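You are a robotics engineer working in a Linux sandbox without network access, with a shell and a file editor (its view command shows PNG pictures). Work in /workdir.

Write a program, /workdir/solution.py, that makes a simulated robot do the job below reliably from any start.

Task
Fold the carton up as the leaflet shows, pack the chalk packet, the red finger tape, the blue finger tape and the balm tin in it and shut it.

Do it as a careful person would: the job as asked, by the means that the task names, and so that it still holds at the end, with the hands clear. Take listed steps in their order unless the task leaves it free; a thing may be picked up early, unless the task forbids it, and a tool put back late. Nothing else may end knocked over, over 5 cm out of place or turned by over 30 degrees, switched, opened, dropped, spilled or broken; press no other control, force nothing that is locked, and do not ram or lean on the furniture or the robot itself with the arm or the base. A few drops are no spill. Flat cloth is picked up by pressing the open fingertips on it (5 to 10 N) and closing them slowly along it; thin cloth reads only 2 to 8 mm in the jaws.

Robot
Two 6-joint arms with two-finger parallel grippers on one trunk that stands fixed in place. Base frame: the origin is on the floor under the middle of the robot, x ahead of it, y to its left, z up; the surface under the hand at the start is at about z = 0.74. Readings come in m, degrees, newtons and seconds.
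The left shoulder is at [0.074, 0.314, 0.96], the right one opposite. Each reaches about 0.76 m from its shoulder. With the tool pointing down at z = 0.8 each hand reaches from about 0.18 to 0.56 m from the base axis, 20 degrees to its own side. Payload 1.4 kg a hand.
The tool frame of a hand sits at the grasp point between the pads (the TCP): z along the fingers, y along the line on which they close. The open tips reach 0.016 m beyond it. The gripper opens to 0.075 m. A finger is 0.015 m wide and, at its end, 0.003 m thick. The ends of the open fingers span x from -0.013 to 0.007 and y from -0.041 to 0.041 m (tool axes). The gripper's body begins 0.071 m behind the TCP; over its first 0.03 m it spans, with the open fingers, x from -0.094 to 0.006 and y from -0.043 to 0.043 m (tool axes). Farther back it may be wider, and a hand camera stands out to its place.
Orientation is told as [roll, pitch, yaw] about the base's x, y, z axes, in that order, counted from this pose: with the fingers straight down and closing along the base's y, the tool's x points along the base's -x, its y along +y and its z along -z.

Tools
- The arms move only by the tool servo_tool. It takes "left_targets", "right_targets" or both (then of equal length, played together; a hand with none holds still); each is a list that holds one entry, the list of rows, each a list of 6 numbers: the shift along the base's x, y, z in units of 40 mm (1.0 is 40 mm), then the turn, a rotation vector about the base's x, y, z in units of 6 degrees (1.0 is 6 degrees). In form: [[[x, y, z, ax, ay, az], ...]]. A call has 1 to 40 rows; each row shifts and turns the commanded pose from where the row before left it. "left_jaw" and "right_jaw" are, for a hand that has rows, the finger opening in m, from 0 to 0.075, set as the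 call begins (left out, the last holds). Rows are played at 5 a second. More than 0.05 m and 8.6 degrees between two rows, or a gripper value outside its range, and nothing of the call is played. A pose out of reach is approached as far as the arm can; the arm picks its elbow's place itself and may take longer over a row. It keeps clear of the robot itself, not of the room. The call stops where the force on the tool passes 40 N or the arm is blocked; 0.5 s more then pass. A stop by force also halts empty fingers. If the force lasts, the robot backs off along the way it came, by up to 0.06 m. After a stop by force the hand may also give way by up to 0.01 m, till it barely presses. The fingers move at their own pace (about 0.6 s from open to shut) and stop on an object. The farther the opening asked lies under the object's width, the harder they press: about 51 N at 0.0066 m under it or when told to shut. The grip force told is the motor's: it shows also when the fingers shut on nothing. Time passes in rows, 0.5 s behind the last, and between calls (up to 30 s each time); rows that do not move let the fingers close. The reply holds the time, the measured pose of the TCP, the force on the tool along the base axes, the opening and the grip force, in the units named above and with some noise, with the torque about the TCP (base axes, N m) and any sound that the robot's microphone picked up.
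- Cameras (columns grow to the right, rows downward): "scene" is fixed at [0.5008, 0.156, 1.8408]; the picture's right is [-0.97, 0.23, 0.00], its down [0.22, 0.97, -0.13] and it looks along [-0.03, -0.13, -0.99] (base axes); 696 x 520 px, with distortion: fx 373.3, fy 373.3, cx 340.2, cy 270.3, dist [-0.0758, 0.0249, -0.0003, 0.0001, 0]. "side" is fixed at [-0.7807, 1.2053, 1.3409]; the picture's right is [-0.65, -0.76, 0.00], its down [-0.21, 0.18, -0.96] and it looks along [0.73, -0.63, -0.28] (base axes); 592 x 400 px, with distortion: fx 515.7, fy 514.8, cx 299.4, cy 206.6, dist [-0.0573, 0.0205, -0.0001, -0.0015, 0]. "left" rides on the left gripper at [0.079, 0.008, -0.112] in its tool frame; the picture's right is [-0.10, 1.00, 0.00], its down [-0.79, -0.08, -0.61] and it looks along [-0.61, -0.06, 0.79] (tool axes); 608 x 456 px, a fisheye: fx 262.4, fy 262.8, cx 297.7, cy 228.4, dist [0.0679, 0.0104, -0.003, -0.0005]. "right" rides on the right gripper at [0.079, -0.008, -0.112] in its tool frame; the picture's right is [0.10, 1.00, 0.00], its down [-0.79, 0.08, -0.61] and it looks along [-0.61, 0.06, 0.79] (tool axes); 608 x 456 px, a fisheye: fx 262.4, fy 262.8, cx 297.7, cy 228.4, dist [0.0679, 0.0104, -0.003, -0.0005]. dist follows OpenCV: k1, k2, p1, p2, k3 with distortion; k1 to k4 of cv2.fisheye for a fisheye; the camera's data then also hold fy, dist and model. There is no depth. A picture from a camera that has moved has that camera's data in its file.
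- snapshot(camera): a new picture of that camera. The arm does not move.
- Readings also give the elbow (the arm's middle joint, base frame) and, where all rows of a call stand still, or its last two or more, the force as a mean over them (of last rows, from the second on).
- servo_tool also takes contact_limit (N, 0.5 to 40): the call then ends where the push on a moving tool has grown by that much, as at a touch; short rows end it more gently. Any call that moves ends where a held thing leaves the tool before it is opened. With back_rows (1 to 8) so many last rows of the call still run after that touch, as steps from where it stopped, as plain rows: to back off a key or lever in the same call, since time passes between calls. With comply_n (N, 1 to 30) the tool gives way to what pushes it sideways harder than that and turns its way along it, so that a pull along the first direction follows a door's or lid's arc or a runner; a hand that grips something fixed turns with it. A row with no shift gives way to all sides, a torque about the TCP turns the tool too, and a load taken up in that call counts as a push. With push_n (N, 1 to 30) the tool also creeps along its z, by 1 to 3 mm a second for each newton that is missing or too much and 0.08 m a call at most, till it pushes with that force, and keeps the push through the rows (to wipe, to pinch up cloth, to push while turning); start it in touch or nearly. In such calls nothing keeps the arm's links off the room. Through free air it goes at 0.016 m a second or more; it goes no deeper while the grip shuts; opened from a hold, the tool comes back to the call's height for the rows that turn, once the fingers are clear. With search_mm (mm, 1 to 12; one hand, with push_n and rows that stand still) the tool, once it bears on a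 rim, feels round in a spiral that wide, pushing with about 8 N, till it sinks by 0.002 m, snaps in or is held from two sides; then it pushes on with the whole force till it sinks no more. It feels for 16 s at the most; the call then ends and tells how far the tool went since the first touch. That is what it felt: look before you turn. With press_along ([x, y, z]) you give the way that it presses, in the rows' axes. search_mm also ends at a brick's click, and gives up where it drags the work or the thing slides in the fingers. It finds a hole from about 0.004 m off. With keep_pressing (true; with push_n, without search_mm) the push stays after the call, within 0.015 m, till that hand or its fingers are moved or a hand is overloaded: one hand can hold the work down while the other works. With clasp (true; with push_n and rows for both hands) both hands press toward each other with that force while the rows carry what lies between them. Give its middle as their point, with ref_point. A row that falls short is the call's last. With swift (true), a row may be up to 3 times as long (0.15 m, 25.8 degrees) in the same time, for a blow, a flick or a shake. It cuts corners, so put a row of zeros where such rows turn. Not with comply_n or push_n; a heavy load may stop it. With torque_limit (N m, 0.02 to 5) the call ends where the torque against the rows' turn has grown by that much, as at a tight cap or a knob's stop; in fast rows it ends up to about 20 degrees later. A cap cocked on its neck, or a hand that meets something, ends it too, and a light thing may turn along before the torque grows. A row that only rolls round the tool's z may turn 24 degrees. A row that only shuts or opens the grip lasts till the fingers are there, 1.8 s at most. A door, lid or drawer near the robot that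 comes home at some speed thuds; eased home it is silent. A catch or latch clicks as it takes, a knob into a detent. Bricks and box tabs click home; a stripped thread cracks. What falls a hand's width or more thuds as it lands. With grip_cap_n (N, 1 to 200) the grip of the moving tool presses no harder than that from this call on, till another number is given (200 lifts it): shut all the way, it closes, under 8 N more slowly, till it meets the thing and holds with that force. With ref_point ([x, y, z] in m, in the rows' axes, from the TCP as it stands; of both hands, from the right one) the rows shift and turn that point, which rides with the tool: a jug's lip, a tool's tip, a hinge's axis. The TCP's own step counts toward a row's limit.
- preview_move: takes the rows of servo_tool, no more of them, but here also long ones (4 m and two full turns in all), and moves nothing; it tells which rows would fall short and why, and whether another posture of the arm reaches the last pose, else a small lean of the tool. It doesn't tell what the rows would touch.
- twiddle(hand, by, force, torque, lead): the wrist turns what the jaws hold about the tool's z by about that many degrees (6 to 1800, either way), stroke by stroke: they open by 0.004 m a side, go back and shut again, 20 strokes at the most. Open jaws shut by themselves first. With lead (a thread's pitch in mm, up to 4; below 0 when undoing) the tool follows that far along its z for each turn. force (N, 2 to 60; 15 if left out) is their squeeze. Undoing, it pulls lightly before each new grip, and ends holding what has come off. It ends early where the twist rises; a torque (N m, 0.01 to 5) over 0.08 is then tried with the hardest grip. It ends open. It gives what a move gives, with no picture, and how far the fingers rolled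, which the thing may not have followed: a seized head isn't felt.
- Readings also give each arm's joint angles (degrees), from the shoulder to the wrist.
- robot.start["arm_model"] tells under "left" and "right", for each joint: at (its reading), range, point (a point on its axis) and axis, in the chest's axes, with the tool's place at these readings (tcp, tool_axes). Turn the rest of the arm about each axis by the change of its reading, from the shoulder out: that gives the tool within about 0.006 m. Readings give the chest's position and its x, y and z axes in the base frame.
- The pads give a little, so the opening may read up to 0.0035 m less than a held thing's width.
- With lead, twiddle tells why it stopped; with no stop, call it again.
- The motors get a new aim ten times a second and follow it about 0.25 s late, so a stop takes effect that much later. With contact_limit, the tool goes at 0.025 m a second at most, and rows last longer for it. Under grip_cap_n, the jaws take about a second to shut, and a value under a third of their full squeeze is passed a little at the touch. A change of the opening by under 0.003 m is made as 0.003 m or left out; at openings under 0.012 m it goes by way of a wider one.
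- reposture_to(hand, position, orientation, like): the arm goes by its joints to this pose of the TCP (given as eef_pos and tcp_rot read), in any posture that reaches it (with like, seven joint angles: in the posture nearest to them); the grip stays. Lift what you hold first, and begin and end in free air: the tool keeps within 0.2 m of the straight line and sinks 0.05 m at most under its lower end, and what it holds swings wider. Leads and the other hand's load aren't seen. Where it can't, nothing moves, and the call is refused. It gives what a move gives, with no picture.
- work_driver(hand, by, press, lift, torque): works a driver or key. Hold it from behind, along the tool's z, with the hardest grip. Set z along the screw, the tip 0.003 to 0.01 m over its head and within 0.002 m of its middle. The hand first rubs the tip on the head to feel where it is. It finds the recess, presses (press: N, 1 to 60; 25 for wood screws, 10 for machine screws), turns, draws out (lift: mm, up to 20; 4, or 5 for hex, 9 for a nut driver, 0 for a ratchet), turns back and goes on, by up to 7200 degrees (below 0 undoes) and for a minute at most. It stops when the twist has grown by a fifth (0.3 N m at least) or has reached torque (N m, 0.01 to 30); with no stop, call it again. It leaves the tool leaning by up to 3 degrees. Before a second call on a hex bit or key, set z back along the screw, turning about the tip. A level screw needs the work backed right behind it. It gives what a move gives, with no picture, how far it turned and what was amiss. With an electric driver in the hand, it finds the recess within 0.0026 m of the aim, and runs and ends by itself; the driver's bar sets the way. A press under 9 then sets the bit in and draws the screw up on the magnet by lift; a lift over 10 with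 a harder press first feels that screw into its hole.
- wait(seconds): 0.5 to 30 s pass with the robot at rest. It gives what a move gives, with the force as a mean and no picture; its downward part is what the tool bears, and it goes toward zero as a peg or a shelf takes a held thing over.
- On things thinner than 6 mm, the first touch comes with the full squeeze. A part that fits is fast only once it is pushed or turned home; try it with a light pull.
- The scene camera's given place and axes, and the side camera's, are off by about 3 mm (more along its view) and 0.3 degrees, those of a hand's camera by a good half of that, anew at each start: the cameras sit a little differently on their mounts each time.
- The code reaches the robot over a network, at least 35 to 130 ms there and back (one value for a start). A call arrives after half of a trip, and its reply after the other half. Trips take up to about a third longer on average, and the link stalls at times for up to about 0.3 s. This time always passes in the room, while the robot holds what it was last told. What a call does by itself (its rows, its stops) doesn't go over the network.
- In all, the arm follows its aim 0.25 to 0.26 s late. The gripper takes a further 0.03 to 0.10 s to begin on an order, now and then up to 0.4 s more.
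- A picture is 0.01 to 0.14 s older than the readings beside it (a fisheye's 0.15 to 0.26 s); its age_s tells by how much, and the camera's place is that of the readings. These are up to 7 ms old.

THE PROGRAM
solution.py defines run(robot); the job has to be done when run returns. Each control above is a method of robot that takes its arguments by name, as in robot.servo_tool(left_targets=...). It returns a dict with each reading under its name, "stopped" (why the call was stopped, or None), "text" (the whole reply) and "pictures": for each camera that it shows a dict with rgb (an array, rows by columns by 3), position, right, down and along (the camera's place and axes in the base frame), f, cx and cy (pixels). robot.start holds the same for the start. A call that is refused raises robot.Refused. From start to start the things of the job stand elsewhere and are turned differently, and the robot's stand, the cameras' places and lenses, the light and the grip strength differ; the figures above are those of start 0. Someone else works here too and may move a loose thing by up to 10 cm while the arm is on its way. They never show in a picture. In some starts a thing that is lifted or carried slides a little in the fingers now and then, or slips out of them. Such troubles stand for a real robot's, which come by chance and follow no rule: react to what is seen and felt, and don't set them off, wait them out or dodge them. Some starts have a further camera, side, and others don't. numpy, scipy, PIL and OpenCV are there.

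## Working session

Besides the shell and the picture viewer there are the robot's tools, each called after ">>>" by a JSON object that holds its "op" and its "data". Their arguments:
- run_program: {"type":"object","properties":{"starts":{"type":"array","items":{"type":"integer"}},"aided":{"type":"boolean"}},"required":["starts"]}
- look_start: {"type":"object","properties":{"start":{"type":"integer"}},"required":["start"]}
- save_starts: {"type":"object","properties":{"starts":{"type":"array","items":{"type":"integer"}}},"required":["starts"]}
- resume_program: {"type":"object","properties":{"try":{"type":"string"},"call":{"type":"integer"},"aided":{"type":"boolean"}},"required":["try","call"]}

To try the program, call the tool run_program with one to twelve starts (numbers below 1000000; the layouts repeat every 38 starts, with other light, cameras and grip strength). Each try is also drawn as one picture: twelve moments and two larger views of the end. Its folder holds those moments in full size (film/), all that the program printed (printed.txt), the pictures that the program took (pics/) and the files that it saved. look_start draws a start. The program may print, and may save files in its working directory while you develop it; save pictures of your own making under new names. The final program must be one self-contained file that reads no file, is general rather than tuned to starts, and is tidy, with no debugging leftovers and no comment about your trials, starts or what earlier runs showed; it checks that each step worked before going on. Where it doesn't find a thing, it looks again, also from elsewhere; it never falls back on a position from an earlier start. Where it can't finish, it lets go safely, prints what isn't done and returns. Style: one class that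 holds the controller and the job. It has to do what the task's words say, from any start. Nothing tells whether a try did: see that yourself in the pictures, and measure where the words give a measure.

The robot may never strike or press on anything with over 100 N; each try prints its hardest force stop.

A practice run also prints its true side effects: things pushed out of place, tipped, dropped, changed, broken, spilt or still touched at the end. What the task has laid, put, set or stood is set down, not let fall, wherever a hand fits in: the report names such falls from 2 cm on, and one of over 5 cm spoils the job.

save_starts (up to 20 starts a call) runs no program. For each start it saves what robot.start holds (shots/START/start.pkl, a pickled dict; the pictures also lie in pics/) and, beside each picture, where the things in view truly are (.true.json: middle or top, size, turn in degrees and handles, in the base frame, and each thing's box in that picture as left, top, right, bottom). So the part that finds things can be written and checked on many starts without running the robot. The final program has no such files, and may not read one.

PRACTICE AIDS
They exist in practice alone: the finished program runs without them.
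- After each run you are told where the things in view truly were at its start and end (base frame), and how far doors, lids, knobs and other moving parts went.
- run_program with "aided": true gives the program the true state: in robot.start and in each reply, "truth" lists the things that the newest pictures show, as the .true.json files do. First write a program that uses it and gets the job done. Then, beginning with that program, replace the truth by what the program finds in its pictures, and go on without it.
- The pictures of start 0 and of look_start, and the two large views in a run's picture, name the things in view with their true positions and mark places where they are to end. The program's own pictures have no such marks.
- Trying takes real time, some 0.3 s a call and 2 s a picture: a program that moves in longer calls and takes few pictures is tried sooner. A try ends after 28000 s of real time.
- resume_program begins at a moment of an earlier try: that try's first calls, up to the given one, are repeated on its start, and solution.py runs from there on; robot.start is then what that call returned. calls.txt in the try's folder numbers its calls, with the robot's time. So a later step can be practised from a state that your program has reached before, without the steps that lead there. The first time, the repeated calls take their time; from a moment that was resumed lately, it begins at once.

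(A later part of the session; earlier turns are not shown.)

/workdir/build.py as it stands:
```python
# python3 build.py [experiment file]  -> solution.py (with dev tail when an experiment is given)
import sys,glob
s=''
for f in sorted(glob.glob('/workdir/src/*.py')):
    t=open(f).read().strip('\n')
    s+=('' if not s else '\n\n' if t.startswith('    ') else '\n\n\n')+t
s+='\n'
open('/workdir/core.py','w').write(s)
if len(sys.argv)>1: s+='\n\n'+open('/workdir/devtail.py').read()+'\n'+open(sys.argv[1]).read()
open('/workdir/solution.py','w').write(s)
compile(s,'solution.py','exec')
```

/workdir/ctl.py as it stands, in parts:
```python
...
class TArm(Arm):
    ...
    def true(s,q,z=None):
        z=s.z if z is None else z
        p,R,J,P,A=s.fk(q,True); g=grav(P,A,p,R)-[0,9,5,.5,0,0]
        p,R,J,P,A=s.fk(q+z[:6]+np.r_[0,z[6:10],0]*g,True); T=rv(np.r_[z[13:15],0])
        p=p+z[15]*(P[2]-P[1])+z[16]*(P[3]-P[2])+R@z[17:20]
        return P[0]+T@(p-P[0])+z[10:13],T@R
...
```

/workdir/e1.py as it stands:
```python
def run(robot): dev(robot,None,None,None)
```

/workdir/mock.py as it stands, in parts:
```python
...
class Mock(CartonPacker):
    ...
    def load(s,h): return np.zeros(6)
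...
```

```bash
cd /workdir && cat devtail.py; cat lg.sh mv.sh go.sh; ./lg.sh 14 081 49
```

```text
import pickle, os, glob, traceback, time as _time
np.set_printoptions(precision=3,suppress=True,linewidth=200)
def _name(n): return n[7:].replace('lid flap','flap').replace('lid wing','wing')
def _ab(n): return ''.join(w[0] for w in n.split())
_SKIP=('robot','f','inside')
class Dev(CartonPacker):
    """Logs, saves pictures and states; the truth (if aided) is only logged."""
    def __init__(s,robot,res=None):
        s.f=open('log.txt','w'); s.k=0; s.truth=[]; s.ang={}; s.tplace=None; s.off=np.zeros(2); s.t0=_time.time(); s.stage=''
        if res:
            d=glob.glob(f'/workdir/runs/{res[0]:03d}_start{res[2]}')[0]; s.__dict__.update(pickle.load(open(glob.glob(f'{d}/st_{res[1]:04d}*.pkl')[0],'rb'))); s.robot=robot; s.t0=_time.time()
        else: super().__init__(robot)
    def log(s,*a): print(s.k,*a,file=s.f,flush=True)
    def mark(s,name):
        s.log('####',name,f"t={s.now['time']:.0f} real={_time.time()-s.t0:.0f}"); pickle.dump({k:v for k,v in vars(s).items() if k not in _SKIP},open(f'st_{s.k:04d}.pkl','wb'))
    def call(s,control,**a):
        s.k+=1; r=super().call(control,**a)
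        if control=='preview_move':
            if 'would fall' in r['text']: s.short=' '.join(r['text'].split())[:200]; print(s.k,s.short,file=open('short.txt','a'))
        else: print(s.k,control,r['text'],file=open('texts.txt','a'))
        if r.get('stopped'): s.log('!! STOP',r['stopped'])
        for l in re.findall('heard:.*',r['text']): s.log('   SOUND',l)
        if control=='snapshot':
            c=a['camera']; s.file=f'p{s.k:04d}{c[:2]}'; cv2.imwrite(s.file+'.png',r['pictures'][c]['rgb'][...,::-1]); s.truth=r.get('truth') or []
            s.pic={k:v for k,v in r['pictures'][c].items() if k!='rgb'}
            s.ang.update({_name(t['name']):t['now'] for t in s.truth if 'now' in t})
            for t in s.truth:
                if t['name']=='carton': s.tplace=np.r_[t['centre'][:2],t['yaw']]; s.ttilt=t['tilt']
        return r
    def view(s,camera):
        v=super().view(camera)
        pickle.dump(dict(c=camera,view={k:x for k,x in vars(v).items() if k!='colour'},table=s.table_colour.get(camera,TABLE_COLOUR),truth=s.truth,ang=s.ang,tplace=s.tplace,place=s.place,folds=s.folds,items=s.items,
            q=s.joints(camera)-FLEX*s.load(camera) if camera in HANDS else None,pose=s.pose(camera) if camera in HANDS else None),open(s.file+'.pkl','wb'))
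        return v
    def note(s,view,unsure):
        pickle.dump(unsure,open(s.file+'.uns','wb'))
        try: super().note(view,unsure)
        finally:
            o=f'  {s.file[-2:]} {s.place[:2].round(3)} {s.place[2]:.1f} q={s.quality[0]:.0f},{s.quality[1]:.2f}'
            if s.tplace is not None: o+=f' e={np.r_[(s.place[:2]-s.tplace[:2]-s.off)*1e3,wrap(s.place[2]-s.tplace[2])].round(1)}'+(f' TILT{s.ttilt}' if s.ttilt>1 else '')
            seen={_name(t['name']) for t in s.truth if 'now' in t}
            s.log(o,*[f"{_ab(p)}={s.folds[p]:.0f}"+(f'/{s.ang[p]:.0f}' if p in seen else '') for p in PARTS if p in unsure or p in seen and abs(s.ang[p]-s.folds[p])>5])
    def survey(s):
        super().survey()
        if s.tplace is not None: s.off=s.place[:2]-s.tplace[:2]
        s.log('survey',s.place,'off',s.off*1e3,f'edge {s.edge:.3f} wall {s.wall:.3f}',{k[:4]:v.round(2) for k,v in s.items.items()})
    def plan_work(s):
        super().plan_work(); s.log(f'foot {s.foot:.3f} bench',s.bench,s.far_bench)
    def calibrate(s,hand,sp):
        s.misfit=np.zeros((1,6)); r=super().calibrate(hand,sp); s.log('calibrated',hand,r,np.sqrt((s.misfit**2).mean(0)).round(1),np.degrees(s.arms[hand].error[:6]).round(1),(s.arms[hand].error[[10,11,12,17,18,19]]*1e3).round(1)); return r
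    def find_item(s,view,name,*a):
        r=super().find_item(view,name,*a); e=''
        T=[t for t in s.truth if t['name'] in name]
        if T and r[1] is not None:
            t=min(T,key=lambda t:np.linalg.norm(t['centre'][:2]-r[1][:2])); e=f"e={((r[1][:2]-t['centre'][:2]-s.off)*1e3).round()} z={t['centre'][2]} tilt={t['tilt']}"
        if view.fisheye: s.log('   item',name[:4],f'{r[0]:.2f}',r[1],e)
        return r
    def recover(s):
        import sys; x=sys.exc_info()[1]
        if x: s.log('!! FAULT',repr(x),[(f.name,f.lineno) for f in traceback.extract_tb(x.__traceback__)][1:],getattr(s,'short','') if 'short' in str(x) or 'too ' in str(x) else '')
        super().recover()
    def play(s,plans,*a,**k):
        super().play(plans,*a,**k)
        for h in plans:
            A=s.arms[h]; print(s.k,h[0],int(A.force.any()),*np.degrees(A.goal-s.joints(h)).round(2),*A.heading.round(1),*np.degrees(A.goal).round(),*np.degrees(A.goal-(plans[h][-2][:6] if len(plans[h])>1 else A.goal)).round(2),file=open('joints.txt','a'))
            t=s.arms[h].spot; w=s.aim(h,t); p=s.place_of(h,t); q=p
            if s.place is not None: q=about(UP,-s.place[2])@(p-np.r_[s.place[:2],TABLE])
            print(s.k,h[0],(q*1e3).round(),'err',((p-w.at)*1e3).round(1),'dr',np.degrees(between(w.turn,s.pose(h)[1])).round(),'F',s.push(h,t).round(),'w',round(s.width(h)*1e3,1),'g',s.now[h+'_gripper_force'],file=open('moves.txt','a'))
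        import sys; f=sys._getframe(1); names=[]
        while f: names.append(f.f_code.co_name); f=f.f_back
        if s.truth and set(names)&set(PEEK) and 'travel' not in names and 'rise' not in names:
            s.call('snapshot',camera=s.front); seen={_name(t['name']) for t in s.truth if 'now' in t}
            s.log('      ~',*[f"{_ab(p)}={s.ang[p]:.0f}" for p in PARTS if p in seen and p in PEEK[(set(names)&set(PEEK)).pop()]],f'tilt{s.ttilt}' if s.ttilt>1 else '')
PEEK={'close_lid':['back wall','lid','flap','left wing','right wing']}
def _traced(name,marks):
    def f(s,*a,**k):
        if marks: s.mark(name+' '+' '.join(str(x) for x in a if isinstance(x,(str,int))))
        else: s.log(' >',name,*[x if isinstance(x,str) else round(float(x),3) for x in a if isinstance(x,(str,int,float))])
        return getattr(CartonPacker,name)(s,*a,**k)
    setattr(Dev,name,f)
for _n in 'make_room bring fold_side fold_ear right_side fold_front crease_wing crease_flap fold_back pack_item shut'.split(): _traced(_n,True)
for _n in 'start_fold swing start_ear squeeze_ear lift_front roll_front press_wall_top lift_lid push_back_wall set_aside draw_near carry search close_lid press_lid'.split(): _traced(_n,False)
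def _flat(c):
    n=lambda:c.near
    return [('get_bearings',c.get_bearings),('make_room',c.make_room),('far',lambda:c.fold_side(-n())),('bring',lambda:c.bring(c.bench)),('near',lambda:c.fold_side(n())),
      ('be1',lambda:(c.withdraw(c.front),c.fold_ear(c.back,n()))),('be2',lambda:c.fold_ear(c.back,-n())),('fe1',lambda:(c.withdraw(c.back),c.fold_ear(c.front,n()))),('fe2',lambda:c.fold_ear(c.front,-n())),
      ('rs1',lambda:c.right_side(-n())),('rs2',lambda:c.right_side(n())),('front',c.fold_front),('w1',lambda:c.crease_wing(-n())),('w2',lambda:c.crease_wing(n())),('flap',c.crease_flap),('back',c.fold_back)]+[(k[:4].strip(),lambda k=k:c.pack_item(k)) for k in ITEMS]+[('shut',c.shut)]
def dev(robot,res=None,first=None,last=None):
    c=Dev(robot,res)
    try:
        if not first and not last: c.work()
        else:
            L=_flat(c); names=[k for k,_ in L]
            for k,f in L[names.index(first or names[0]):names.index(last or names[-1])+1]: f()
        c.mark('end')
    except Exception as x: c.log('EXC',[(f.name,f.lineno) for f in traceback.extract_tb(x.__traceback__)],repr(x))
    c.call('snapshot',camera='scene'); c.log('truth',{_ab(k):round(v) for k,v in c.ang.items()})
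#!/bin/bash
# lg.sh nLines [run [start]]   (G=pattern filters)
cd /workdir; R=$(printf %03d ${2:-$((10#$(ls runs|tail -1|cut -c1-3)))})
for D in runs/${R}_start${3:-*}; do echo $D
sed -E 's/\. +/ /g; s/\.\]/]/g; s/\[ +/[/g; s/ +\]/]/g; s/ +/ /g; s/array//g; s/\b0\.([0-9])/.\1/g' $D/log.txt | grep -E "${G:-.}" | cut -c1-${W:-230} | tail -n $1; done
#!/bin/bash
# mv.sh FROM TO [run [start]]
cd /workdir; R=$(printf %03d ${3:-$((10#$(ls runs|tail -1|cut -c1-3)))})
awk -v a=$1 -v b=$2 '$1>=a&&$1<=b' runs/${R}_start${4:-*}/moves.txt | sed -E 's/\. +/ /g; s/\.\]/]/g; s/\[ +/[/g; s/ +\]/]/g; s/ +/ /g; s/-0([] ])/0\1/g; s/\b0\.([0-9])/.\1/g'
#!/bin/bash
# go.sh FIRST LAST [RUN CALL [START]]   (FIRST/LAST may be -)
cd /workdir; F=$([ "$1" = - ] && echo None || echo "'$1'"); L=$([ "$2" = - ] && echo None || echo "'$2'")
cat x_extra.py > e1.py 2>/dev/null
echo "def run(robot): dev(robot,$([ -n "$3" ] && echo "($3,$4,'${5:-*}')" || echo None),$F,$L)" >> e1.py
python3 build.py e1.py
runs/000_start49./lg.sh: line 3: printf: 081: invalid octal number
sed: can't read runs/000_start49/log.txt: No such file or directory
```

```bash
cd /workdir && ./lg.sh 12 81 49 | cut -c1-260 | head -8; G='survey|foot' ./lg.sh 3 81 49; G=FAULT W=500 ./lg.sh 1 81 49; tail -3 runs/081_start49/short.txt; echo; G='survey|foot' ./lg.sh 3 81 47; ./lg.sh 40 81 47 | head -22
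```

```text
runs/081_start49
298 !! FAULT OutOfReach('the work is too near for the left hand') [('drag', 1051), ('choose', 528)] left hand would fall short: row 5 (row 5: the arm would meet the robot's body; short by .006 m and .0 degrees; no clear posture re
307 le [.512 -.012] 149.1 q=219,.66 e=[.1 -1.7 .1]
308 !! FAULT OutOfReach('the work is too near for the left hand') [('drag', 1051), ('choose', 528)] left hand would fall short: row 5 (row 5: the arm would meet the robot's body; short by .006 m and .0 degrees; no clear posture re
317 le [.512 -.012] 149.1 q=220,.67 e=[.4 -1.6 .1]
318 !! FAULT OutOfReach('the work is too near for the left hand') [('drag', 1051), ('choose', 528)] left hand would fall short: row 5 (row 5: the arm would meet the robot's body; short by .006 m and .0 degrees; no clear posture re
327 le [.511 -.012] 149.1 q=222,.67 e=[.1 -1.5 .1]
328 !! FAULT OutOfReach('the work is too near for the left hand') [('drag', 1051), ('choose', 528)] left hand would fall short: row 5 (row 5: the arm would meet the robot's body; short by .006 m and .0 degrees; no clear posture re
runs/081_start49
8 survey [.511 -.011 149.263] off [11.392 3.343] edge .360 wall -.550 {'chal': ([.66, .35, 216]), 'red ': ([.5 , .31, 0]), 'blue': ([.71, -.41, 0]), 'balm': ([.65, -.33, 0])}
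8 foot .755 bench [.445 .055 180] [.4 .055 180]
runs/081_start49
338 !! FAULT OutOfReach('the work is too near for the left hand') [('drag', 1051), ('choose', 528)] left hand would fall short: row 5 (row 5: the arm would meet the robot's body; short by .006 m and .0 degrees; no clear posture reaches the last pose from here; it does with the tool turned by [-10.
318 left hand would fall short: row 5 (row 5: the arm would meet the robot's body; short by 0.006 m and 0.0 degrees; no clear posture reaches the last pose from here; it does with the tool turned by [-10.
328 left hand would fall short: row 5 (row 5: the arm would meet the robot's body; short by 0.006 m and 0.0 degrees; no clear posture reaches the last pose from here; it does with the tool turned by [-10.
338 left hand would fall short: row 5 (row 5: the arm would meet the robot's body; short by 0.006 m and 0.0 degrees; no clear posture reaches the last pose from here; it does with the tool turned by [-10.

runs/081_start47
8 survey [.288 .015 158.616] off [-4.473 -5.864] edge .095 wall -.555 {'chal': ([.52, .27, 340]), 'red ': ([.46, .43, 0]), 'blue': ([.29, -.36, 0]), 'balm': ([.6 , -.28, 0])}
8 foot .775 bench [.41 .055 180] [.385 .055 180]
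runs/081_start47
330 > carry chalk packet
347 > set_aside balm tin
354 item balm .84 [.598 -.279 0] e=[-0 -0] z=.75 tilt=0
356 > carry balm tin
366 > set_aside balm tin
371 item balm .74 [.528 -.286 0] e=[6 1] z=.75 tilt=0
376 item balm .85 [.522 -.289 0] e=[-0 -2] z=.75 tilt=0
378 > carry balm tin
395 #### bring t=349 real=246
400 le [.288 .014] 158.4 q=151,.63 e=[.7 -.9 -.6]
427 le [.384 .05] 174.6 q=192,.80 e=[-.1 -1 -.4]
450 le [.386 .06] 179.3 q=209,.75 e=[1.8 1 .3]
450 #### fold_side -1 t=410 real=297
455 le [.387 .059] 179.3 q=242,.77 e=[2.2 -.6 .3]
457 > start_fold left .0 11.0
484 le [.382 .058] 179.9 q=237,.74 e=[.1 -.2 -.1] ls=27/11
490 > swing left 27.033 150.0 14.5 15.0
521 le [.383 .057] 179.8 q=188,.63 e=[1 -1.1 -.2] ls=29/9 lfe=-34/0 lbe=-30/0
521 > swing left 29.428 150.0 14.5 15.0
552 le [.382 .057] 179.8 q=186,.63 e=[.5 -.8 -.2] ls=30/9 lfe=-34/0 lbe=-30/0
552 > swing left 29.57 150.0 14.5 15.0
```

```bash
cd /workdir && cat pv.py; ls runs/081_start47/p000* ; python3 pv.py 081_start47 4 484 521 && python3 -c "
from PIL import Image; im=Image.open('/workdir/m1.png'); print(im.size)"
```

```text
from tr import *
ims=[]
for k in sys.argv[2:]:
    f=glob.glob(f'runs/{sys.argv[1]}/p{int(k):04d}*.pkl')[0]; v,d=load(f)
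    ims.append(draw(v,d['place']if 0 else np.r_[d['place']],{**d['folds'],**{k:x for k,x in d['ang'].items() if k in PARTS}},text=f[-11:-4]))
sheet(ims,min(3,len(ims)),sc=.8 if len(ims)>2 else 1)
runs/081_start47/p0004sc.pkl
runs/081_start47/p0004sc.png
runs/081_start47/p0008sc.pkl
runs/081_start47/p0008sc.pngTraceback (most recent call last):
  File "/workdir/pv.py", line 5, in <module>
    ims.append(draw(v,d['place']if 0 else np.r_[d['place']],{**d['folds'],**{k:x for k,x in d['ang'].items() if k in PARTS}},text=f[-11:-4]))
               ~~~~^^^^^^^^^^^^^^^^^^^^^^^^^^^^^^^^^^^^^^^^^^^^^^^^^^^^^^^^^^^^^^^^^^^^^^^^^^^^^^^^^^^^^^^^^^^^^^^^^^^^^^^^^^^^^^^^^^^^^^^^^
  File "/workdir/tr.py", line 11, in draw
    s=seek_rims(v,*panel_frames(place,folds),2)
                   ~~~~~~~~~~~~^^^^^^^^^^^^^
  File "/workdir/core.py", line 224, in panel_frames
    turns, shifts = [about(UP, place[2])], [np.r_[place[:2], TABLE]]
                               ~~~~~^^^
IndexError: index 2 is out of bounds for axis 0 with size 1
```

```bash
cd /workdir && cat src/a_shape.py
```

```text
# The blank, as it lies flat: x runs across it, y toward the lid, from the middle of the base.
# A panel hangs on its parent by a crease that lies `crease` metres `outward` from that middle.
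Panel = namedtuple("Panel", "parent outward crease width outline")
CARD = 0.003
SIDE_NAMES = {1: "right", -1: "left"}
# Where a crease is worked: a point on it, the way out over the flat card, the card's width, the camera's side.
Crease = namedtuple("Crease", "at out width camera")


def strip(start, end, half_width, half_end=None):
    half_end = half_end or half_width
    return [(-half_width, start), (half_width, start), (half_end, end), (-half_end, end)]


def blank():
    panels = {
        "base": Panel(None, Y, 0, 0, strip(-0.0815, 0.0815, 0.0965)),
        "front wall": Panel("base", -Y, 0.0815, 0.0492, strip(-0.0815, -0.1307, 0.0965)),
        "wall top": Panel("front wall", -Y, 0.1307, 0.0067, strip(-0.1307, -0.1374, 0.094)),
        "inner wall": Panel("wall top", -Y, 0.1374, 0.0466, strip(-0.1374, -0.1845, 0.094, 0.091)),
        "back wall": Panel("base", Y, 0.0815, 0.049, strip(0.0815, 0.1304, 0.0965)),
        "lid": Panel("back wall", Y, 0.1304, 0.153, strip(0.1304, 0.2835, 0.092)),
        "flap": Panel("lid", Y, 0.2835, 0.0415, strip(0.2835, 0.325, 0.087, 0.076))}
    for sign, name in SIDE_NAMES.items():
        side = f"{name} side"
        for part, panel in {
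            side: Panel("base", sign * X, 0.0965, 0.0492, [
                (0.0965, -0.078), (0.1457, -0.078), (0.1457, 0.078), (0.0965, 0.078)]),
            f"{name} front ear": Panel(side, -Y, 0.078, 0.0595, [
                (0.0985, -0.078), (0.1445, -0.078), (0.143, -0.1165), (0.1325, -0.1375), (0.0985, -0.1375)]),
            f"{name} back ear": Panel(side, Y, 0.078, 0.0565, [
                (0.0985, 0.078), (0.1445, 0.078), (0.143, 0.118), (0.1325, 0.1345), (0.0985, 0.1345)]),
            f"{name} wing": Panel("lid", sign * X, 0.092, 0.0407, [
                (0.092, 0.136), (0.107, 0.144), (0.121, 0.16), (0.1327, 0.181), (0.1327, 0.261), (0.092, 0.276)]),
        }.items():
            panels[part] = panel._replace(outline=[(sign * x, y) for x, y in panel.outline])
    return panels


def prism(outline, low, high):
    return np.array([(x, y, z) for z in (low, high) for x, y in outline])


def faces(outline):
    """The ten planes (normal, offset) that bound a piece of card; some may repeat."""
    corners = prism(outline, 0, 0)[:len(outline)]
    normals = np.cross(np.roll(corners, -1, 0) - corners, UP)
    normals *= np.sign(((corners - corners.mean(0)) * normals).sum(1))[:, None]
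    normals /= np.linalg.norm(normals, axis=1)[:, None]
    planes = np.c_[normals, (normals * corners).sum(1)]
    return np.vstack([np.r_[UP, CARD], np.r_[-UP, 0], np.resize(planes, (6, 4))])


def rims(panels, spacing=0.004):
    """Points along both rims of every panel: rows of place, direction and the panel's number."""
    rows = []
    for number, panel in enumerate(panels.values()):
        for a, b in zip(np.array(panel.outline), np.roll(panel.outline, -1, 0)):
            count = int(np.linalg.norm(b - a) / spacing)
            rows += [[*(a + (b - a) * (k + 0.5) / count), z, *unit(b - a), 0, number]
                     for k in range(count) for z in (0, CARD)]
    return np.array(rows)


PANELS = blank()
PARTS = list(PANELS)
FACES = np.array([faces(panel.outline) for panel in PANELS.values()])
RIMS = rims(PANELS)


def disc(radius):
    return [(radius * cos(angle), radius * sin(angle)) for angle in range(0, 360, 20)]


def ring(colour):
    return [(colour, prism(disc(0.024), 0, 0.02)), ("ground", prism(disc(0.0135), 0.02, 0.02))]


# The things to pack; a slot is given in the base frame's axes, from the middle of the carton.
Item = namedtuple("Item", "solids height radius round hand slot")
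ITEMS = {
    "chalk packet": Item([("white", prism(strip(-0.025, 0.025, 0.0375), 0, 0.024)),
                          ("blue", prism(strip(-0.025, -0.008, 0.0375), 0.024, 0.024))],
                         0.024, 0.045, False, "left", (-0.041, -0.029)),
    "red finger tape": Item(ring("red"), 0.02, 0.024, True, "left", (0.043, -0.03)),
    "blue finger tape": Item(ring("blue"), 0.02, 0.024, True, "right", (-0.038, 0.033)),
    "balm tin": Item([("green", prism(disc(0.025), 0, 0.02))], 0.02, 0.025, True, "right", (0.038, 0.033))}


def hangs_on(part, other):
    return part == other or part is not None and hangs_on(PANELS[part].parent, other)


CARRIES = np.array([[hangs_on(part, other) for other in PARTS] for part in PARTS])


def panel_frames(place, folds):
    """The turns and shifts that take the panels from the flat blank to where they are."""
    turns, shifts = [about(UP, place[2])], [np.r_[place[:2], TABLE]]
    for part in PARTS[1:]:
        panel = PANELS[part]
        turn, shift = turns[PARTS.index(panel.parent)], shifts[PARTS.index(panel.parent)]
        fold = about(np.cross(panel.outward, UP), folds[part])
        pivot = panel.outward * panel.crease + UP * CARD / 2
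        turns.append(turn @ fold)
        shifts.append(shift + turn @ (pivot - fold @ pivot))
    return np.array(turns), np.array(shifts)


def card_solids(folds):
    """The carton as coloured solids, in its own frame."""
    turns, shifts = panel_frames(np.zeros(3), folds)
    return [("card", prism(panel.outline, 0, CARD) @ turn.T + shift - TABLE * UP)
            for panel, turn, shift in zip(PANELS.values(), turns, shifts)]


def first_hit(eye, targets, turns, shifts):
    """The number of the panel that the eye sees in the direction of each target, or -1."""
    normals = np.einsum("pij,pfj->pfi", turns, FACES[..., :3])
    gap = FACES[..., 3] + np.einsum("pfi,pi->pf", normals, shifts - eye)
    rate = (normals.reshape(-1, 3) @ (targets - eye).T).reshape(*gap.shape, -1)
    reach = gap[..., None] / np.where(rate == 0, 1e-12, rate)
    enter, leave = np.where(rate < 0, reach, 0).max(1), np.where(rate >= 0, reach, np.inf).min(1)
    enter[enter >= leave] = np.inf
    return np.where(np.isfinite(enter.min(0)), enter.argmin(0), -1)


def project(view, points):
    """Pixels of points in the base frame."""
    x, y, z = np.moveaxis((points - view.eye) @ view.axes, -1, 0)
    k = view.dist
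    if view.fisheye:
        radius = np.hypot(x, y) + 1e-12
        angle = np.arctan2(radius, z)
        scale = angle * np.polyval([*k[::-1], 1], np.minimum(angle, 1.5) ** 2) / radius
        flat = x * scale, y * scale
    else:
        x, y = np.clip([x, y] / np.maximum(z, 1e-3), -2, 2)
        r2 = x * x + y * y
        scale = np.polyval([k[4], k[1], k[0], 1], r2)
        flat = (x * scale + 2 * k[2] * x * y + k[3] * (r2 + 2 * x * x),
                y * scale + 2 * k[3] * x * y + k[2] * (r2 + 2 * y * y))
    return np.stack(flat, -1) * view.focal + view.centre


def read(view, pixels):
    """Redness, blueness and brightness, against the table's, at a 2-D array of pixels."""
    return np.moveaxis(cv2.remap(view.colour, pixels.astype(np.float32), None, cv2.INTER_LINEAR,
                                 borderValue=(0, 0, -9)), -1, 0)


def ramp(value, zero, one):
    return np.clip((value - zero) / (one - zero), 0, 1)


def warmth(colour):
    """0 on the table, 1 on card."""
    return (colour[0] - colour[1]) / 0.39


def likeness(colour, kind):
    """How much, from 0 to 1, colours look like a kind of surface."""
    red, blue, bright = colour
    if kind == "ground":
        return np.maximum(likeness(colour, "table"), likeness(colour, "card"))
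    return ramp(bright, -1.7, -1.4) * {
        "table": lambda: ramp(abs(red), 0.11, 0.07) * ramp(abs(blue), 0.11, 0.07),
        "card": lambda: ramp(warmth(colour), 0.45, 0.7) * ramp(blue + 0.15 * red, 0.05, 0.01),
        "white": lambda: ramp(abs(red - 0.16), 0.1, 0.06) * ramp(blue, 0, 0.04) * ramp(bright, -0.7, -0.45),
        "blue": lambda: ramp(blue - red, 0.17, 0.33),
        "red": lambda: ramp(red, 0.3, 0.5) * ramp(blue + 0.15 * red, 0.01, 0.05),
        "green": lambda: ramp(red, -0.1, -0.2) * ramp(blue, -0.02, -0.07),
    }[kind]()


def largest(mask, counted=True):
    """The connected patch of a mask that holds most of the counted cells."""
    patches = cv2.connectedComponents(mask)[1]
    return patches == 1 + np.bincount(patches[(mask > 0) & counted], minlength=2)[1:].argmax()


def match(view, solids, around, centre, span, headings, cell, height=0.0):
    """Where on the table, within span of centre, the view best shows coloured convex solids.

    The solids are (kind, corners), later ones hiding earlier ones, and stand on the kind `around`.
    Returns the score, from 0 to 1, and the place (x, y, heading).
    """
    level = TABLE + height
    middle = np.r_[centre[:2], level]
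    shadows = []
    for heading in headings:
        corners = [np.r_[centre[:2], TABLE] + solid @ about(UP, heading).T - view.eye for _, solid in solids]
        shadows.append([(view.eye + part * ((level - view.eye[2]) / part[:, 2:]) - middle)[:, :2] / cell
                        for part in corners])
    band = max(2, round(0.008 / cell))
    half = np.ceil(np.abs(np.vstack(sum(shadows, []))).max(0)).astype(int) + band + 1
    room = np.ceil(np.ones(2) * span / cell).astype(int)
    grid = np.stack(np.meshgrid(*[np.arange(-n, n + 1) * cell for n in half + room], 0), -1)[:, :, 0]
    colour = read(view, project(view, middle + grid))
    kinds = list(dict.fromkeys([around] + [kind for kind, _ in solids]))
    maps = [likeness(colour, kind).astype(np.float32) for kind in kinds]
    best = 0, np.r_[centre[:2], headings[0]]
    for heading, shadow in zip(headings, shadows):
        labels = np.zeros(2 * half[::-1] + 1, np.uint8)
        for (kind, _), outline in zip(solids, shadow):
            hull = cv2.convexHull(np.round((outline + half) * 16).astype(np.int32))
            cv2.fillConvexPoly(labels, hull, kinds.index(kind), shift=4)
        near = cv2.dilate(labels, np.ones((2 * band + 1,) * 2)) > 0
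        masks = [((labels == number) & near).astype(np.float32) for number in range(len(kinds))]
        score = np.prod([cv2.matchTemplate(seen, mask / max(1, mask.sum()), cv2.TM_CCORR).clip(0)
                         for seen, mask in zip(maps, masks)], 0) ** (1 / len(kinds))
        _, top, _, where = cv2.minMaxLoc(score)
        if top > best[0]:
            best = top, np.r_[centre[:2] + (where - room) * cell, heading]
    return best


def seek_rims(view, turns, shifts, reach, parts=PARTS):
    """Find the picture's edges within `reach` pixels of those rims of the parts that should show."""
    rims = RIMS[np.isin(RIMS[:, 6], [PARTS.index(part) for part in parts])]
    owner = rims[:, 6].astype(int)
    points = np.einsum("nij,nj->ni", turns[owner], rims[:, :3]) + shifts[owner]
    along = np.einsum("nij,nj->ni", turns[owner], rims[:, 3:6])
    across = np.cross(points - view.eye, along)
    across /= np.linalg.norm(across, axis=1)[:, None] + 1e-12
    hits = np.array([first_hit(view.eye, points + across * step, turns, shifts) for step in (-3e-4, 3e-4)])
    # Card that faces up is brighter than card that stands; against the table its colour tells.
    facing = turns[:, 2, 2] * np.sign(((view.eye - shifts) * turns[:, :, 2]).sum(1))
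    shade, outer = np.diff(np.maximum(facing, 0)[hits], axis=0)[0], (hits < 0).any(0)
    sign = np.where(outer, np.sign(hits[1] - hits[0]), np.sign(shade))
    keep = (hits == owner).any(0) & (outer | (abs(shade) > 0.4))
    if not keep.any():
        return None
    owner, points, along, outer = owner[keep], points[keep], along[keep], outer[keep]
    across = (across * sign[:, None])[keep]
    pixels = project(view, points)
    normal, tangent = ((project(view, points + 1e-4 * way) - pixels) * 1e4 for way in (across, along))
    scale, length = np.linalg.norm(normal, axis=1), np.linalg.norm(tangent, axis=1) + 1e-9
    steps = np.arange(-reach - 3, reach + 3.1, 0.5)
    line = pixels[:, None] + steps[:, None] * (normal / scale[:, None])[:, None]
    colour = np.mean([read(view, line + k * (tangent / length[:, None])[:, None]) for k in (-1.5, 0, 1.5)], 0)
    card, table = likeness(colour, "card"), likeness(colour, "table")
    overhangs = view.eye[0] + (points - view.eye)[:, 0] * (view.eye[2] - TABLE) / (view.eye - points)[:, 2] < view.edge
    table = np.where(overhangs[:, None], ramp(warmth(colour), 0.55, 0.35), table)
    signal = np.where(outer[:, None], warmth(colour) / 0.5, colour[2] / 0.2)
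    slope = signal[:, 9:-3] - signal[:, 3:-9]
    strength = slope * card[:, 12:] * np.where(outer[:, None], table, card)[:, :-12]
    rows, best = np.arange(len(points)), strength.argmax(1)
    before, top, after = (slope[rows, np.clip(best + k, 0, slope.shape[1] - 1)] for k in (-1, 0, 1))
    fine = np.clip(0.5 * (after - before) / np.maximum(2 * top - before - after, 1e-6), -1, 1)
    return SimpleNamespace(
        owner=owner, points=points, across=across, scale=scale, pixels=pixels,
        offset=steps[6:-6][best] + fine / 2, found=ramp(strength[rows, best], 0.3, 0.9),
        clear=np.maximum(card, table)[:, [0, -1]].min(1), weight=np.minimum(1, length / scale * 1.3))
```

```bash
cd /workdir && python3 -c "
import cv2,numpy as np
a=cv2.imread('runs/081_start47/p0008sc.png'); b=cv2.imread('runs/081_start47/p0484le.png'); 
b=cv2.resize(b,(693,520)); cv2.imwrite('m1.png',np.hstack([a,b]))"
```

```text
(no output)
```

View /workdir/m1.png

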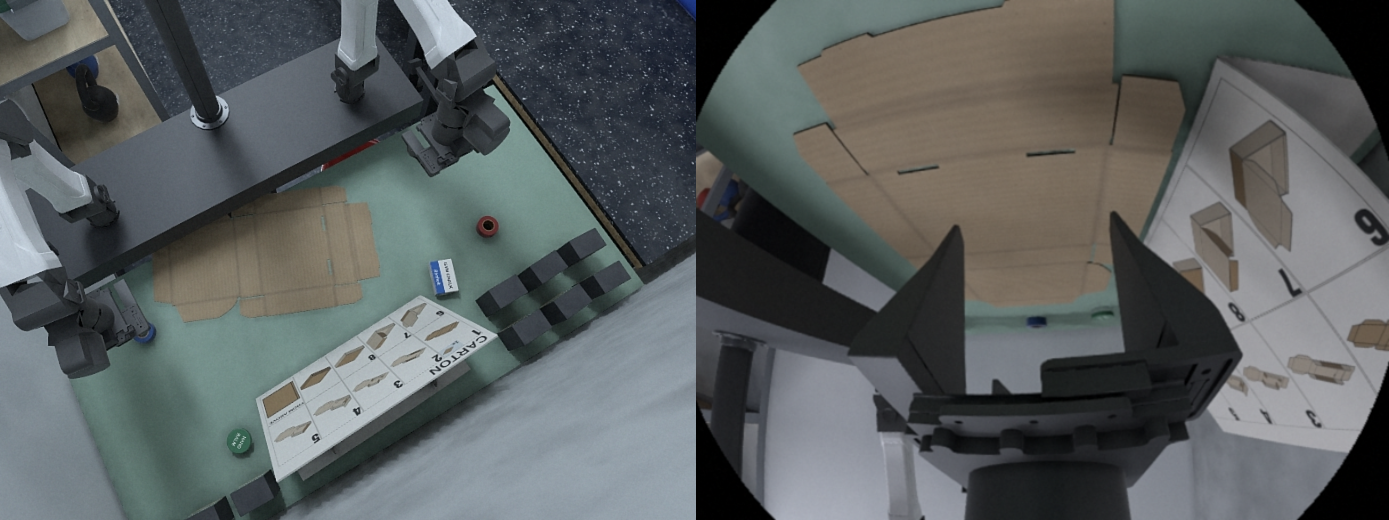

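```bash
cd /workdir && cat mock.py; cat mk.sh; cat tr.py; ls shots | wc -l; ls shots | tr '\n' ' '; python3 -c "
import json,glob
d=json.load(open(glob.glob('shots/9/pics/*scene*.true.json')[0])); 
for t in (d if isinstance(d,list) else d['things']): print(t['name'],t.get('centre'),t.get('size'),t.get('yaw'))" | grep -v carton
```

```text
# kinematic mock: no physics, truth for vision; reports Faults and hull conflicts
import sys,json,pickle,traceback
from off import *
import os; SEED=int(os.environ.get('SEED',0))
class Ref(Exception): pass
class Mock(CartonPacker):
    def __init__(s,n):
        class R: start=pickle.load(open(f'/workdir/shots/{n}/start.pkl','rb')); Refused=Ref
        s.w={h:JAW for h in HANDS}; s.n=n; s.out=[]; s.rowsn=0; s.stage=''; s.carrying=None; s.seenw=set(); s.ready=False
        super().__init__(R); s.ready=True; s.rng=np.random.default_rng(n+SEED)
        for a in s.arms.values(): a.error=s.rng.normal(size=len(ARM_ERROR))*ARM_ERROR*.8
        d=json.load(open(f'/workdir/shots/{n}/pics/000_scene.true.json')); T=d if isinstance(d,list) else d['things']
        for c in 'side','left','right':
            try: d=json.load(open(f'/workdir/shots/{n}/pics/000_{c}.true.json')); T+=d if isinstance(d,list) else d['things']
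            except FileNotFoundError: pass
        s.true={}
        for t in T:
            if 'centre' not in t or 'yaw' not in t: continue
            k=t['name']; k=('red ' if t['centre'][1]>0 else 'blue ')+k if k=='finger tape' else k
            s.true.setdefault(k,np.r_[t['centre'][:2],t['yaw']])
    def joints(s,h): return s.arms[h].goal if s.ready else super().joints(h)
    def load(s,h): return np.zeros(6)
    def width(s,h): return s.w[h]
    def call(s,control,**a):
        if control=='snapshot': return s.robot.start
        return dict(text='',stopped=None)
    def view(s,c): return super().view(c) if c=='scene' else None
    def note(s,v,u): pass
    def bring(s,goal):
        if goal is not s.bench and goal is not s.far_bench: s.out.append(f'[{s.stage[-5:]} {goal[0]:.3f}]')
        super().bring(goal); s.place=goal+s.rng.uniform(-1,1,3)*[.006,.012,2.5]
    def warn(s,*a):
        k=(s.stage,a[0])
        if k not in s.seenw: s.seenw.add(k); s.out.append(f'{s.stage}:'+' '.join(str(x) for x in a))
    def send(s,commands,extras):
        for h,cs in commands.items():
            s.arms[h].command=cs[-1]; s.rowsn+=len(cs)/len(commands)+3/len(commands)
            if h+'_jaw' in extras: s.w[h]=max(extras[h+'_jaw'],.048 if s.carrying else 0)
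    def play(s,plans,*a,**k):
        for h,plan in plans.items():
            for r in plan:
                tcp,turn=s.true_pose(h,r[:6]); H=hull(Way(tcp,turn,spot=np.zeros(3))); H[[0,5]]=tcp+(np.array([[0,1,0],[0,-1,0]])*(s.w[h]/2+.003)+TIP)@turn.T
                if H[:,1].min()<s.wall: s.warn('wall',round(H[:,1].min()-s.wall,3))
                if not s.clear_of_room(Way(tcp,turn,spot=np.zeros(3))): s.warn('room',h[0],tcp.round(2))
                if H[:,2].min()<TABLE-.002: s.warn('table',round(H[:,2].min()-TABLE,3))
                if (tcp+GRIPPER_CORNERS@turn.T)[:,0].min()<CHEST_FRONT-.005: s.warn('chest',h[0],tcp.round(2))
                if r[2]<np.radians(22): s.warn('stretch',h[0],tcp.round(2))
                for name,p in s.items.items():
                    if name!=s.carrying and name not in s.packed and any(np.linalg.norm(q[:2]-p[:2])<ITEMS[name].radius+.004 and q[2]<TABLE+.028 for q in H): s.warn('hit '+name[:4],h[0])
        super().play(plans,*a,**k)
    packed=()
    def survey(s):
        super().survey(); s.edge=.16 if s.n in(4,9,25) else s.edge; s.ground=(TABLE_GRID[...,0]>s.edge)&(TABLE_GRID[...,0]<s.edge+.55)&(TABLE_GRID[...,1]>s.wall); s.place=s.true['carton'].copy(); s.items={k:s.true[k].copy() for k in ITEMS if k in s.true}
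        if s.n==4: s.leaflet=TABLE_GRID[(TABLE_GRID[...,0]>.54)&(TABLE_GRID[...,0]<.75)&(abs(TABLE_GRID[...,1])<.22)]
        for k in ITEMS: s.items.setdefault(k,np.array([.33,.45,0]))
    def find_item(s,v,name,c,span,cell):
        if v is not None: return super().find_item(v,name,c,span,cell)
        return (1,s.items[name]) if np.linalg.norm(s.items[name][:2]-c[:2])<span else (0,None)
    def calibrate(s,hand,spread):
        for k in range(12): s.move({hand:s.viewpoint(hand,spread,k<5)},step=.025,degrees=7)
        return True
    def recover(s):
        x=sys.exc_info()[1]
        if x and not(isinstance(x,OutOfReach) and traceback.extract_tb(x.__traceback__)[0].name=='act_or_slide'): s.warn('FAULT',x,[f.name for f in traceback.extract_tb(x.__traceback__)][2:5]); s.carrying=None
        super().recover()
    def carry(s,name,take,put):
        s.carrying=name; s.out.append(f"({name[:3]} {np.degrees(np.arccos(-take.turn[2,2])):.0f})"); super().carry(name,take,put); s.carrying=None
        if np.linalg.norm(put.at[:2]-s.place[:2])<.07: s.packed=(*s.packed,name)
    def draw_near(s,name): s.carrying=name; s.out.append('(draw)'); super().draw_near(name); s.carrying=None
    def which(s,c):
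        return min(('right side','left side','inner wall','right wing','left wing','flap'),key=lambda p:abs((c.at-s.at(0,0))@(about(UP,s.place[2])@PANELS[p].outward)-PANELS[p].crease)+(('wing' in p)!=((c.at-s.at(0,0))@s.lidward>.15) and p!='flap'))
    def start_fold(s,h,c,*a): super().start_fold(h,c,*a); s.folds[s.which(c)]=22
    def swing(s,h,c,*a,**k): super().swing(h,c,*a,**k); p=s.which(c); s.folds[p]=56 if p=='flap' else 92
    def fold_ear(s,hand,sign): s.ear=f"{SIDE_NAMES[sign]} {'back' if hand==s.back else 'front'} ear"; super().fold_ear(hand,sign)
    def right_side(s,sign): s.folds[f'{SIDE_NAMES[sign]} side']=82; super().right_side(sign)
    def start_ear(s,*a): super().start_ear(*a); s.folds[s.ear]=45
    def squeeze_ear(s,*a): super().squeeze_ear(*a); s.folds[s.ear]=88
    def lift_front(s): super().lift_front(); s.folds['front wall']=45
    def press_wall_top(s): super().press_wall_top(); s.clicks+=2
    def close_lid(s): super().close_lid()
    def lift_lid(s): super().lift_lid(); s.folds['back wall']=18
    def work(s):
        for name,step in s.steps():
            s.stage=step.__name__
            try: step()
            except Fault as f: s.out.append(f'GAVE UP {f}'); break
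def one(n):
    c=Mock(n)
    try: c.work()
    except Exception as x: c.out.append(repr(x)+str([(f.name,f.lineno) for f in traceback.extract_tb(x.__traceback__)][-3:]))
    return f'{n}: {c.rowsn/5:.0f}s '+' '.join(c.out)
if __name__=='__main__':
    from multiprocessing import Pool
    with Pool() as p:
        for r in p.imap(one,[int(a) for a in sys.argv[1:]] or range(38)): print(r[:420],flush=True)
export OMP_NUM_THREADS=1 OPENBLAS_NUM_THREADS=1; python3 mock.py $@ | grep -v "^Trying" | sed -E 's/make_room://g; s/the //g; s/FAULT //g; s/\((cha|red|blu|bal) (5|8|17|20|26|35|44)\) ?//g; s/ [0-9]+s / /' | grep -vE "^[0-9]+: $" | cut -c1-${W:-230}
from off import *
import glob,time,os
def load(f):
    d=pickle.load(open(f,'rb')); rgb=cv2.imread(f[:-3]+'png')[...,::-1]
    light=np.log(cv2.GaussianBlur(rgb.astype(np.float32),(0,0),.7)+2)
    v=SimpleNamespace(**d['view']); v.colour=np.dstack([light[...,0]-light[...,1],light[...,2]-light[...,1],light.mean(2)])-d['table']; v.rgb=rgb
    d['unsure']=pickle.load(open(f[:-3]+'uns','rb')) if os.path.exists(f[:-3]+'uns') else None
    return v,d
def draw(v,place,folds,sc=1,text=''):
    im=np.ascontiguousarray(np.clip(255*(v.rgb[...,::-1]/255.)**.75,0,255).astype(np.uint8)); im=cv2.resize(im,None,fx=sc,fy=sc,interpolation=cv2.INTER_CUBIC)
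    s=seek_rims(v,*panel_frames(place,folds),2)
    if s:
        for p,f,cl in zip(s.pixels,s.found,s.clear): cv2.circle(im,tuple(((p+.5)*sc).astype(int).tolist()),1,(0,255,0) if f>.5 else (0,0,255) if cl>.5 else (255,0,0),-1)
    cv2.putText(im,text,(3,16),0,.55,(0,255,255),1)
    return im
def sheet(ims,cols,out='m1.png',sc=1):
    H=max(i.shape[0] for i in ims);W=max(i.shape[1] for i in ims)
    ims=[cv2.copyMakeBorder(i,0,H-i.shape[0],0,W-i.shape[1],0) for i in ims]
    while len(ims)%cols: ims.append(ims[0]*0)
    cv2.imwrite(out,cv2.resize(np.vstack([np.hstack(ims[i:i+cols]) for i in range(0,len(ims),cols)]),None,fx=sc,fy=sc,interpolation=cv2.INTER_AREA))
38
0 1 10 11 12 13 14 15 16 17 18 19 2 20 21 22 23 24 25 26 27 28 29 3 30 31 32 33 34 35 36 37 4 5 6 7 8 9 chalk packet [0.518, 0.278, 0.752] [0.075, 0.05, 0.024] -20.0
finger tape [0.468, 0.434, 0.75] [0.048, 0.048, 0.02] -53.0
finger tape [0.299, -0.354, 0.75] [0.048, 0.048, 0.02] -75.0
balm tin [0.603, -0.273, 0.75] [0.05, 0.05, 0.02] -57.0
```

>>> {"op": "save_starts", "data": {"starts": [38,39,40,41,42,43,44,45,46,47,48,49,50,51,52,53,54,55,56,57]}}

```text
shots/38: start.pkl, pics/000_scene.true.json, pics/000_right.true.json, pics/000_left.true.json, pics/000_side.true.json
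shots/39: start.pkl, pics/000_scene.true.json, pics/000_right.true.json, pics/000_left.true.json, pics/000_side.true.json
shots/40: start.pkl, pics/000_scene.true.json, pics/000_right.true.json, pics/000_left.true.json, pics/000_side.true.json
shots/41: start.pkl, pics/000_scene.true.json, pics/000_right.true.json, pics/000_left.true.json, pics/000_side.true.json
shots/42: start.pkl, pics/000_scene.true.json, pics/000_right.true.json, pics/000_left.true.json, pics/000_side.true.json
shots/43: start.pkl, pics/000_scene.true.json, pics/000_right.true.json, pics/000_left.true.json, pics/000_side.true.json
shots/44: start.pkl, pics/000_scene.true.json, pics/000_right.true.json, pics/000_left.true.json, pics/000_side.true.json
shots/45: start.pkl, pics/000_scene.true.json, pics/000_right.true.json, pics/000_left.true.json, pics/000_side.true.json
shots/46: start.pkl, pics/000_scene.true.json, pics/000_right.true.json, pics/000_left.true.json, pics/000_side.true.json
shots/47: start.pkl, pics/000_scene.true.json, pics/000_right.true.json, pics/000_left.true.json, pics/000_side.true.json
shots/48: start.pkl, pics/000_scene.true.json, pics/000_right.true.json, pics/000_left.true.json, pics/000_side.true.json
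shots/49: start.pkl, pics/000_scene.true.json, pics/000_right.true.json, pics/000_left.true.json, pics/000_side.true.json
shots/50: start.pkl, pics/000_scene.true.json, pics/000_right.true.json, pics/000_left.true.json, pics/000_side.true.json
shots/51: start.pkl, pics/000_scene.true.json, pics/000_right.true.json, pics/000_left.true.json, pics/000_side.true.json
shots/52: start.pkl, pics/000_scene.true.json, pics/000_right.true.json, pics/000_left.true.json, pics/000_side.true.json
shots/53: start.pkl, pics/000_scene.true.json, pics/000_right.true.json, pics/000_left.true.json, pics/000_side.true.json
shots/54: start.pkl, pics/000_scene.true.json, pics/000_right.true.json, pics/000_left.true.json, pics/000_side.true.json
shots/55: start.pkl, pics/000_scene.true.json, pics/000_right.true.json, pics/000_left.true.json, pics/000_side.true.json
shots/56: start.pkl, pics/000_scene.true.json, pics/000_right.true.json, pics/000_left.true.json, pics/000_side.true.json
shots/57: start.pkl, pics/000_scene.true.json, pics/000_right.true.json, pics/000_left.true.json, pics/000_side.true.json
```

>>> {"op": "save_starts", "data": {"starts": [58,59,60,61,62,63,64,65,66,67,68,69,70,71,72,73,74,75,80,85]}}

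```text
shots/58: start.pkl, pics/000_scene.true.json, pics/000_right.true.json, pics/000_left.true.json, pics/000_side.true.json
shots/59: start.pkl, pics/000_scene.true.json, pics/000_right.true.json, pics/000_left.true.json, pics/000_side.true.json
shots/60: start.pkl, pics/000_scene.true.json, pics/000_right.true.json, pics/000_left.true.json, pics/000_side.true.json
shots/61: start.pkl, pics/000_scene.true.json, pics/000_right.true.json, pics/000_left.true.json, pics/000_side.true.json
shots/62: start.pkl, pics/000_scene.true.json, pics/000_right.true.json, pics/000_left.true.json, pics/000_side.true.json
shots/63: start.pkl, pics/000_scene.true.json, pics/000_right.true.json, pics/000_left.true.json, pics/000_side.true.json
shots/64: start.pkl, pics/000_scene.true.json, pics/000_right.true.json, pics/000_left.true.json, pics/000_side.true.json
shots/65: start.pkl, pics/000_scene.true.json, pics/000_right.true.json, pics/000_left.true.json, pics/000_side.true.json
shots/66: start.pkl, pics/000_scene.true.json, pics/000_right.true.json, pics/000_left.true.json, pics/000_side.true.json
shots/67: start.pkl, pics/000_scene.true.json, pics/000_right.true.json, pics/000_left.true.json, pics/000_side.true.json
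shots/68: start.pkl, pics/000_scene.true.json, pics/000_right.true.json, pics/000_left.true.json, pics/000_side.true.json
shots/69: start.pkl, pics/000_scene.true.json, pics/000_right.true.json, pics/000_left.true.json, pics/000_side.true.json
shots/70: start.pkl, pics/000_scene.true.json, pics/000_right.true.json, pics/000_left.true.json, pics/000_side.true.json
shots/71: start.pkl, pics/000_scene.true.json, pics/000_right.true.json, pics/000_left.true.json, pics/000_side.true.json
shots/72: start.pkl, pics/000_scene.true.json, pics/000_right.true.json, pics/000_left.true.json, pics/000_side.true.json
shots/73: start.pkl, pics/000_scene.true.json, pics/000_right.true.json, pics/000_left.true.json, pics/000_side.true.json
shots/74: start.pkl, pics/000_scene.true.json, pics/000_right.true.json, pics/000_left.true.json, pics/000_side.true.json
shots/75: start.pkl, pics/000_scene.true.json, pics/000_right.true.json, pics/000_left.true.json, pics/000_side.true.json
shots/80: start.pkl, pics/000_scene.true.json, pics/000_right.true.json, pics/000_left.true.json, pics/000_side.true.json
shots/85: start.pkl, pics/000_scene.true.json, pics/000_right.true.json, pics/000_left.true.json, pics/000_side.true.json
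```

>>> {"op": "save_starts", "data": {"starts": [101,118,123,139,156,161,177,194,199,215,87,95,110,113,125,133,148,151,96,112]}}

```text
shots/101: start.pkl, pics/000_scene.true.json, pics/000_right.true.json, pics/000_left.true.json, pics/000_side.true.json
shots/118: start.pkl, pics/000_scene.true.json, pics/000_right.true.json, pics/000_left.true.json, pics/000_side.true.json
shots/123: start.pkl, pics/000_scene.true.json, pics/000_right.true.json, pics/000_left.true.json, pics/000_side.true.json
shots/139: start.pkl, pics/000_scene.true.json, pics/000_right.true.json, pics/000_left.true.json, pics/000_side.true.json
shots/156: start.pkl, pics/000_scene.true.json, pics/000_right.true.json, pics/000_left.true.json, pics/000_side.true.json
shots/161: start.pkl, pics/000_scene.true.json, pics/000_right.true.json, pics/000_left.true.json, pics/000_side.true.json
shots/177: start.pkl, pics/000_scene.true.json, pics/000_right.true.json, pics/000_left.true.json, pics/000_side.true.json
shots/194: start.pkl, pics/000_scene.true.json, pics/000_right.true.json, pics/000_left.true.json, pics/000_side.true.json
shots/199: start.pkl, pics/000_scene.true.json, pics/000_right.true.json, pics/000_left.true.json, pics/000_side.true.json
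shots/215: start.pkl, pics/000_scene.true.json, pics/000_right.true.json, pics/000_left.true.json, pics/000_side.true.json
shots/87: start.pkl, pics/000_scene.true.json, pics/000_right.true.json, pics/000_left.true.json, pics/000_side.true.json
shots/95: start.pkl, pics/000_scene.true.json, pics/000_right.true.json, pics/000_left.true.json, pics/000_side.true.json
shots/110: start.pkl, pics/000_scene.true.json, pics/000_right.true.json, pics/000_left.true.json, pics/000_side.true.json
shots/113: start.pkl, pics/000_scene.true.json, pics/000_right.true.json, pics/000_left.true.json, pics/000_side.true.json
shots/125: start.pkl, pics/000_scene.true.json, pics/000_right.true.json, pics/000_left.true.json, pics/000_side.true.json
shots/133: start.pkl, pics/000_scene.true.json, pics/000_right.true.json, pics/000_left.true.json, pics/000_side.true.json
shots/148: start.pkl, pics/000_scene.true.json, pics/000_right.true.json, pics/000_left.true.json, pics/000_side.true.json
shots/151: start.pkl, pics/000_scene.true.json, pics/000_right.true.json, pics/000_left.true.json, pics/000_side.true.json
shots/96: start.pkl, pics/000_scene.true.json, pics/000_right.true.json, pics/000_left.true.json, pics/000_side.true.json
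shots/112: start.pkl, pics/000_scene.true.json, pics/000_right.true.json, pics/000_left.true.json, pics/000_side.true.json
```

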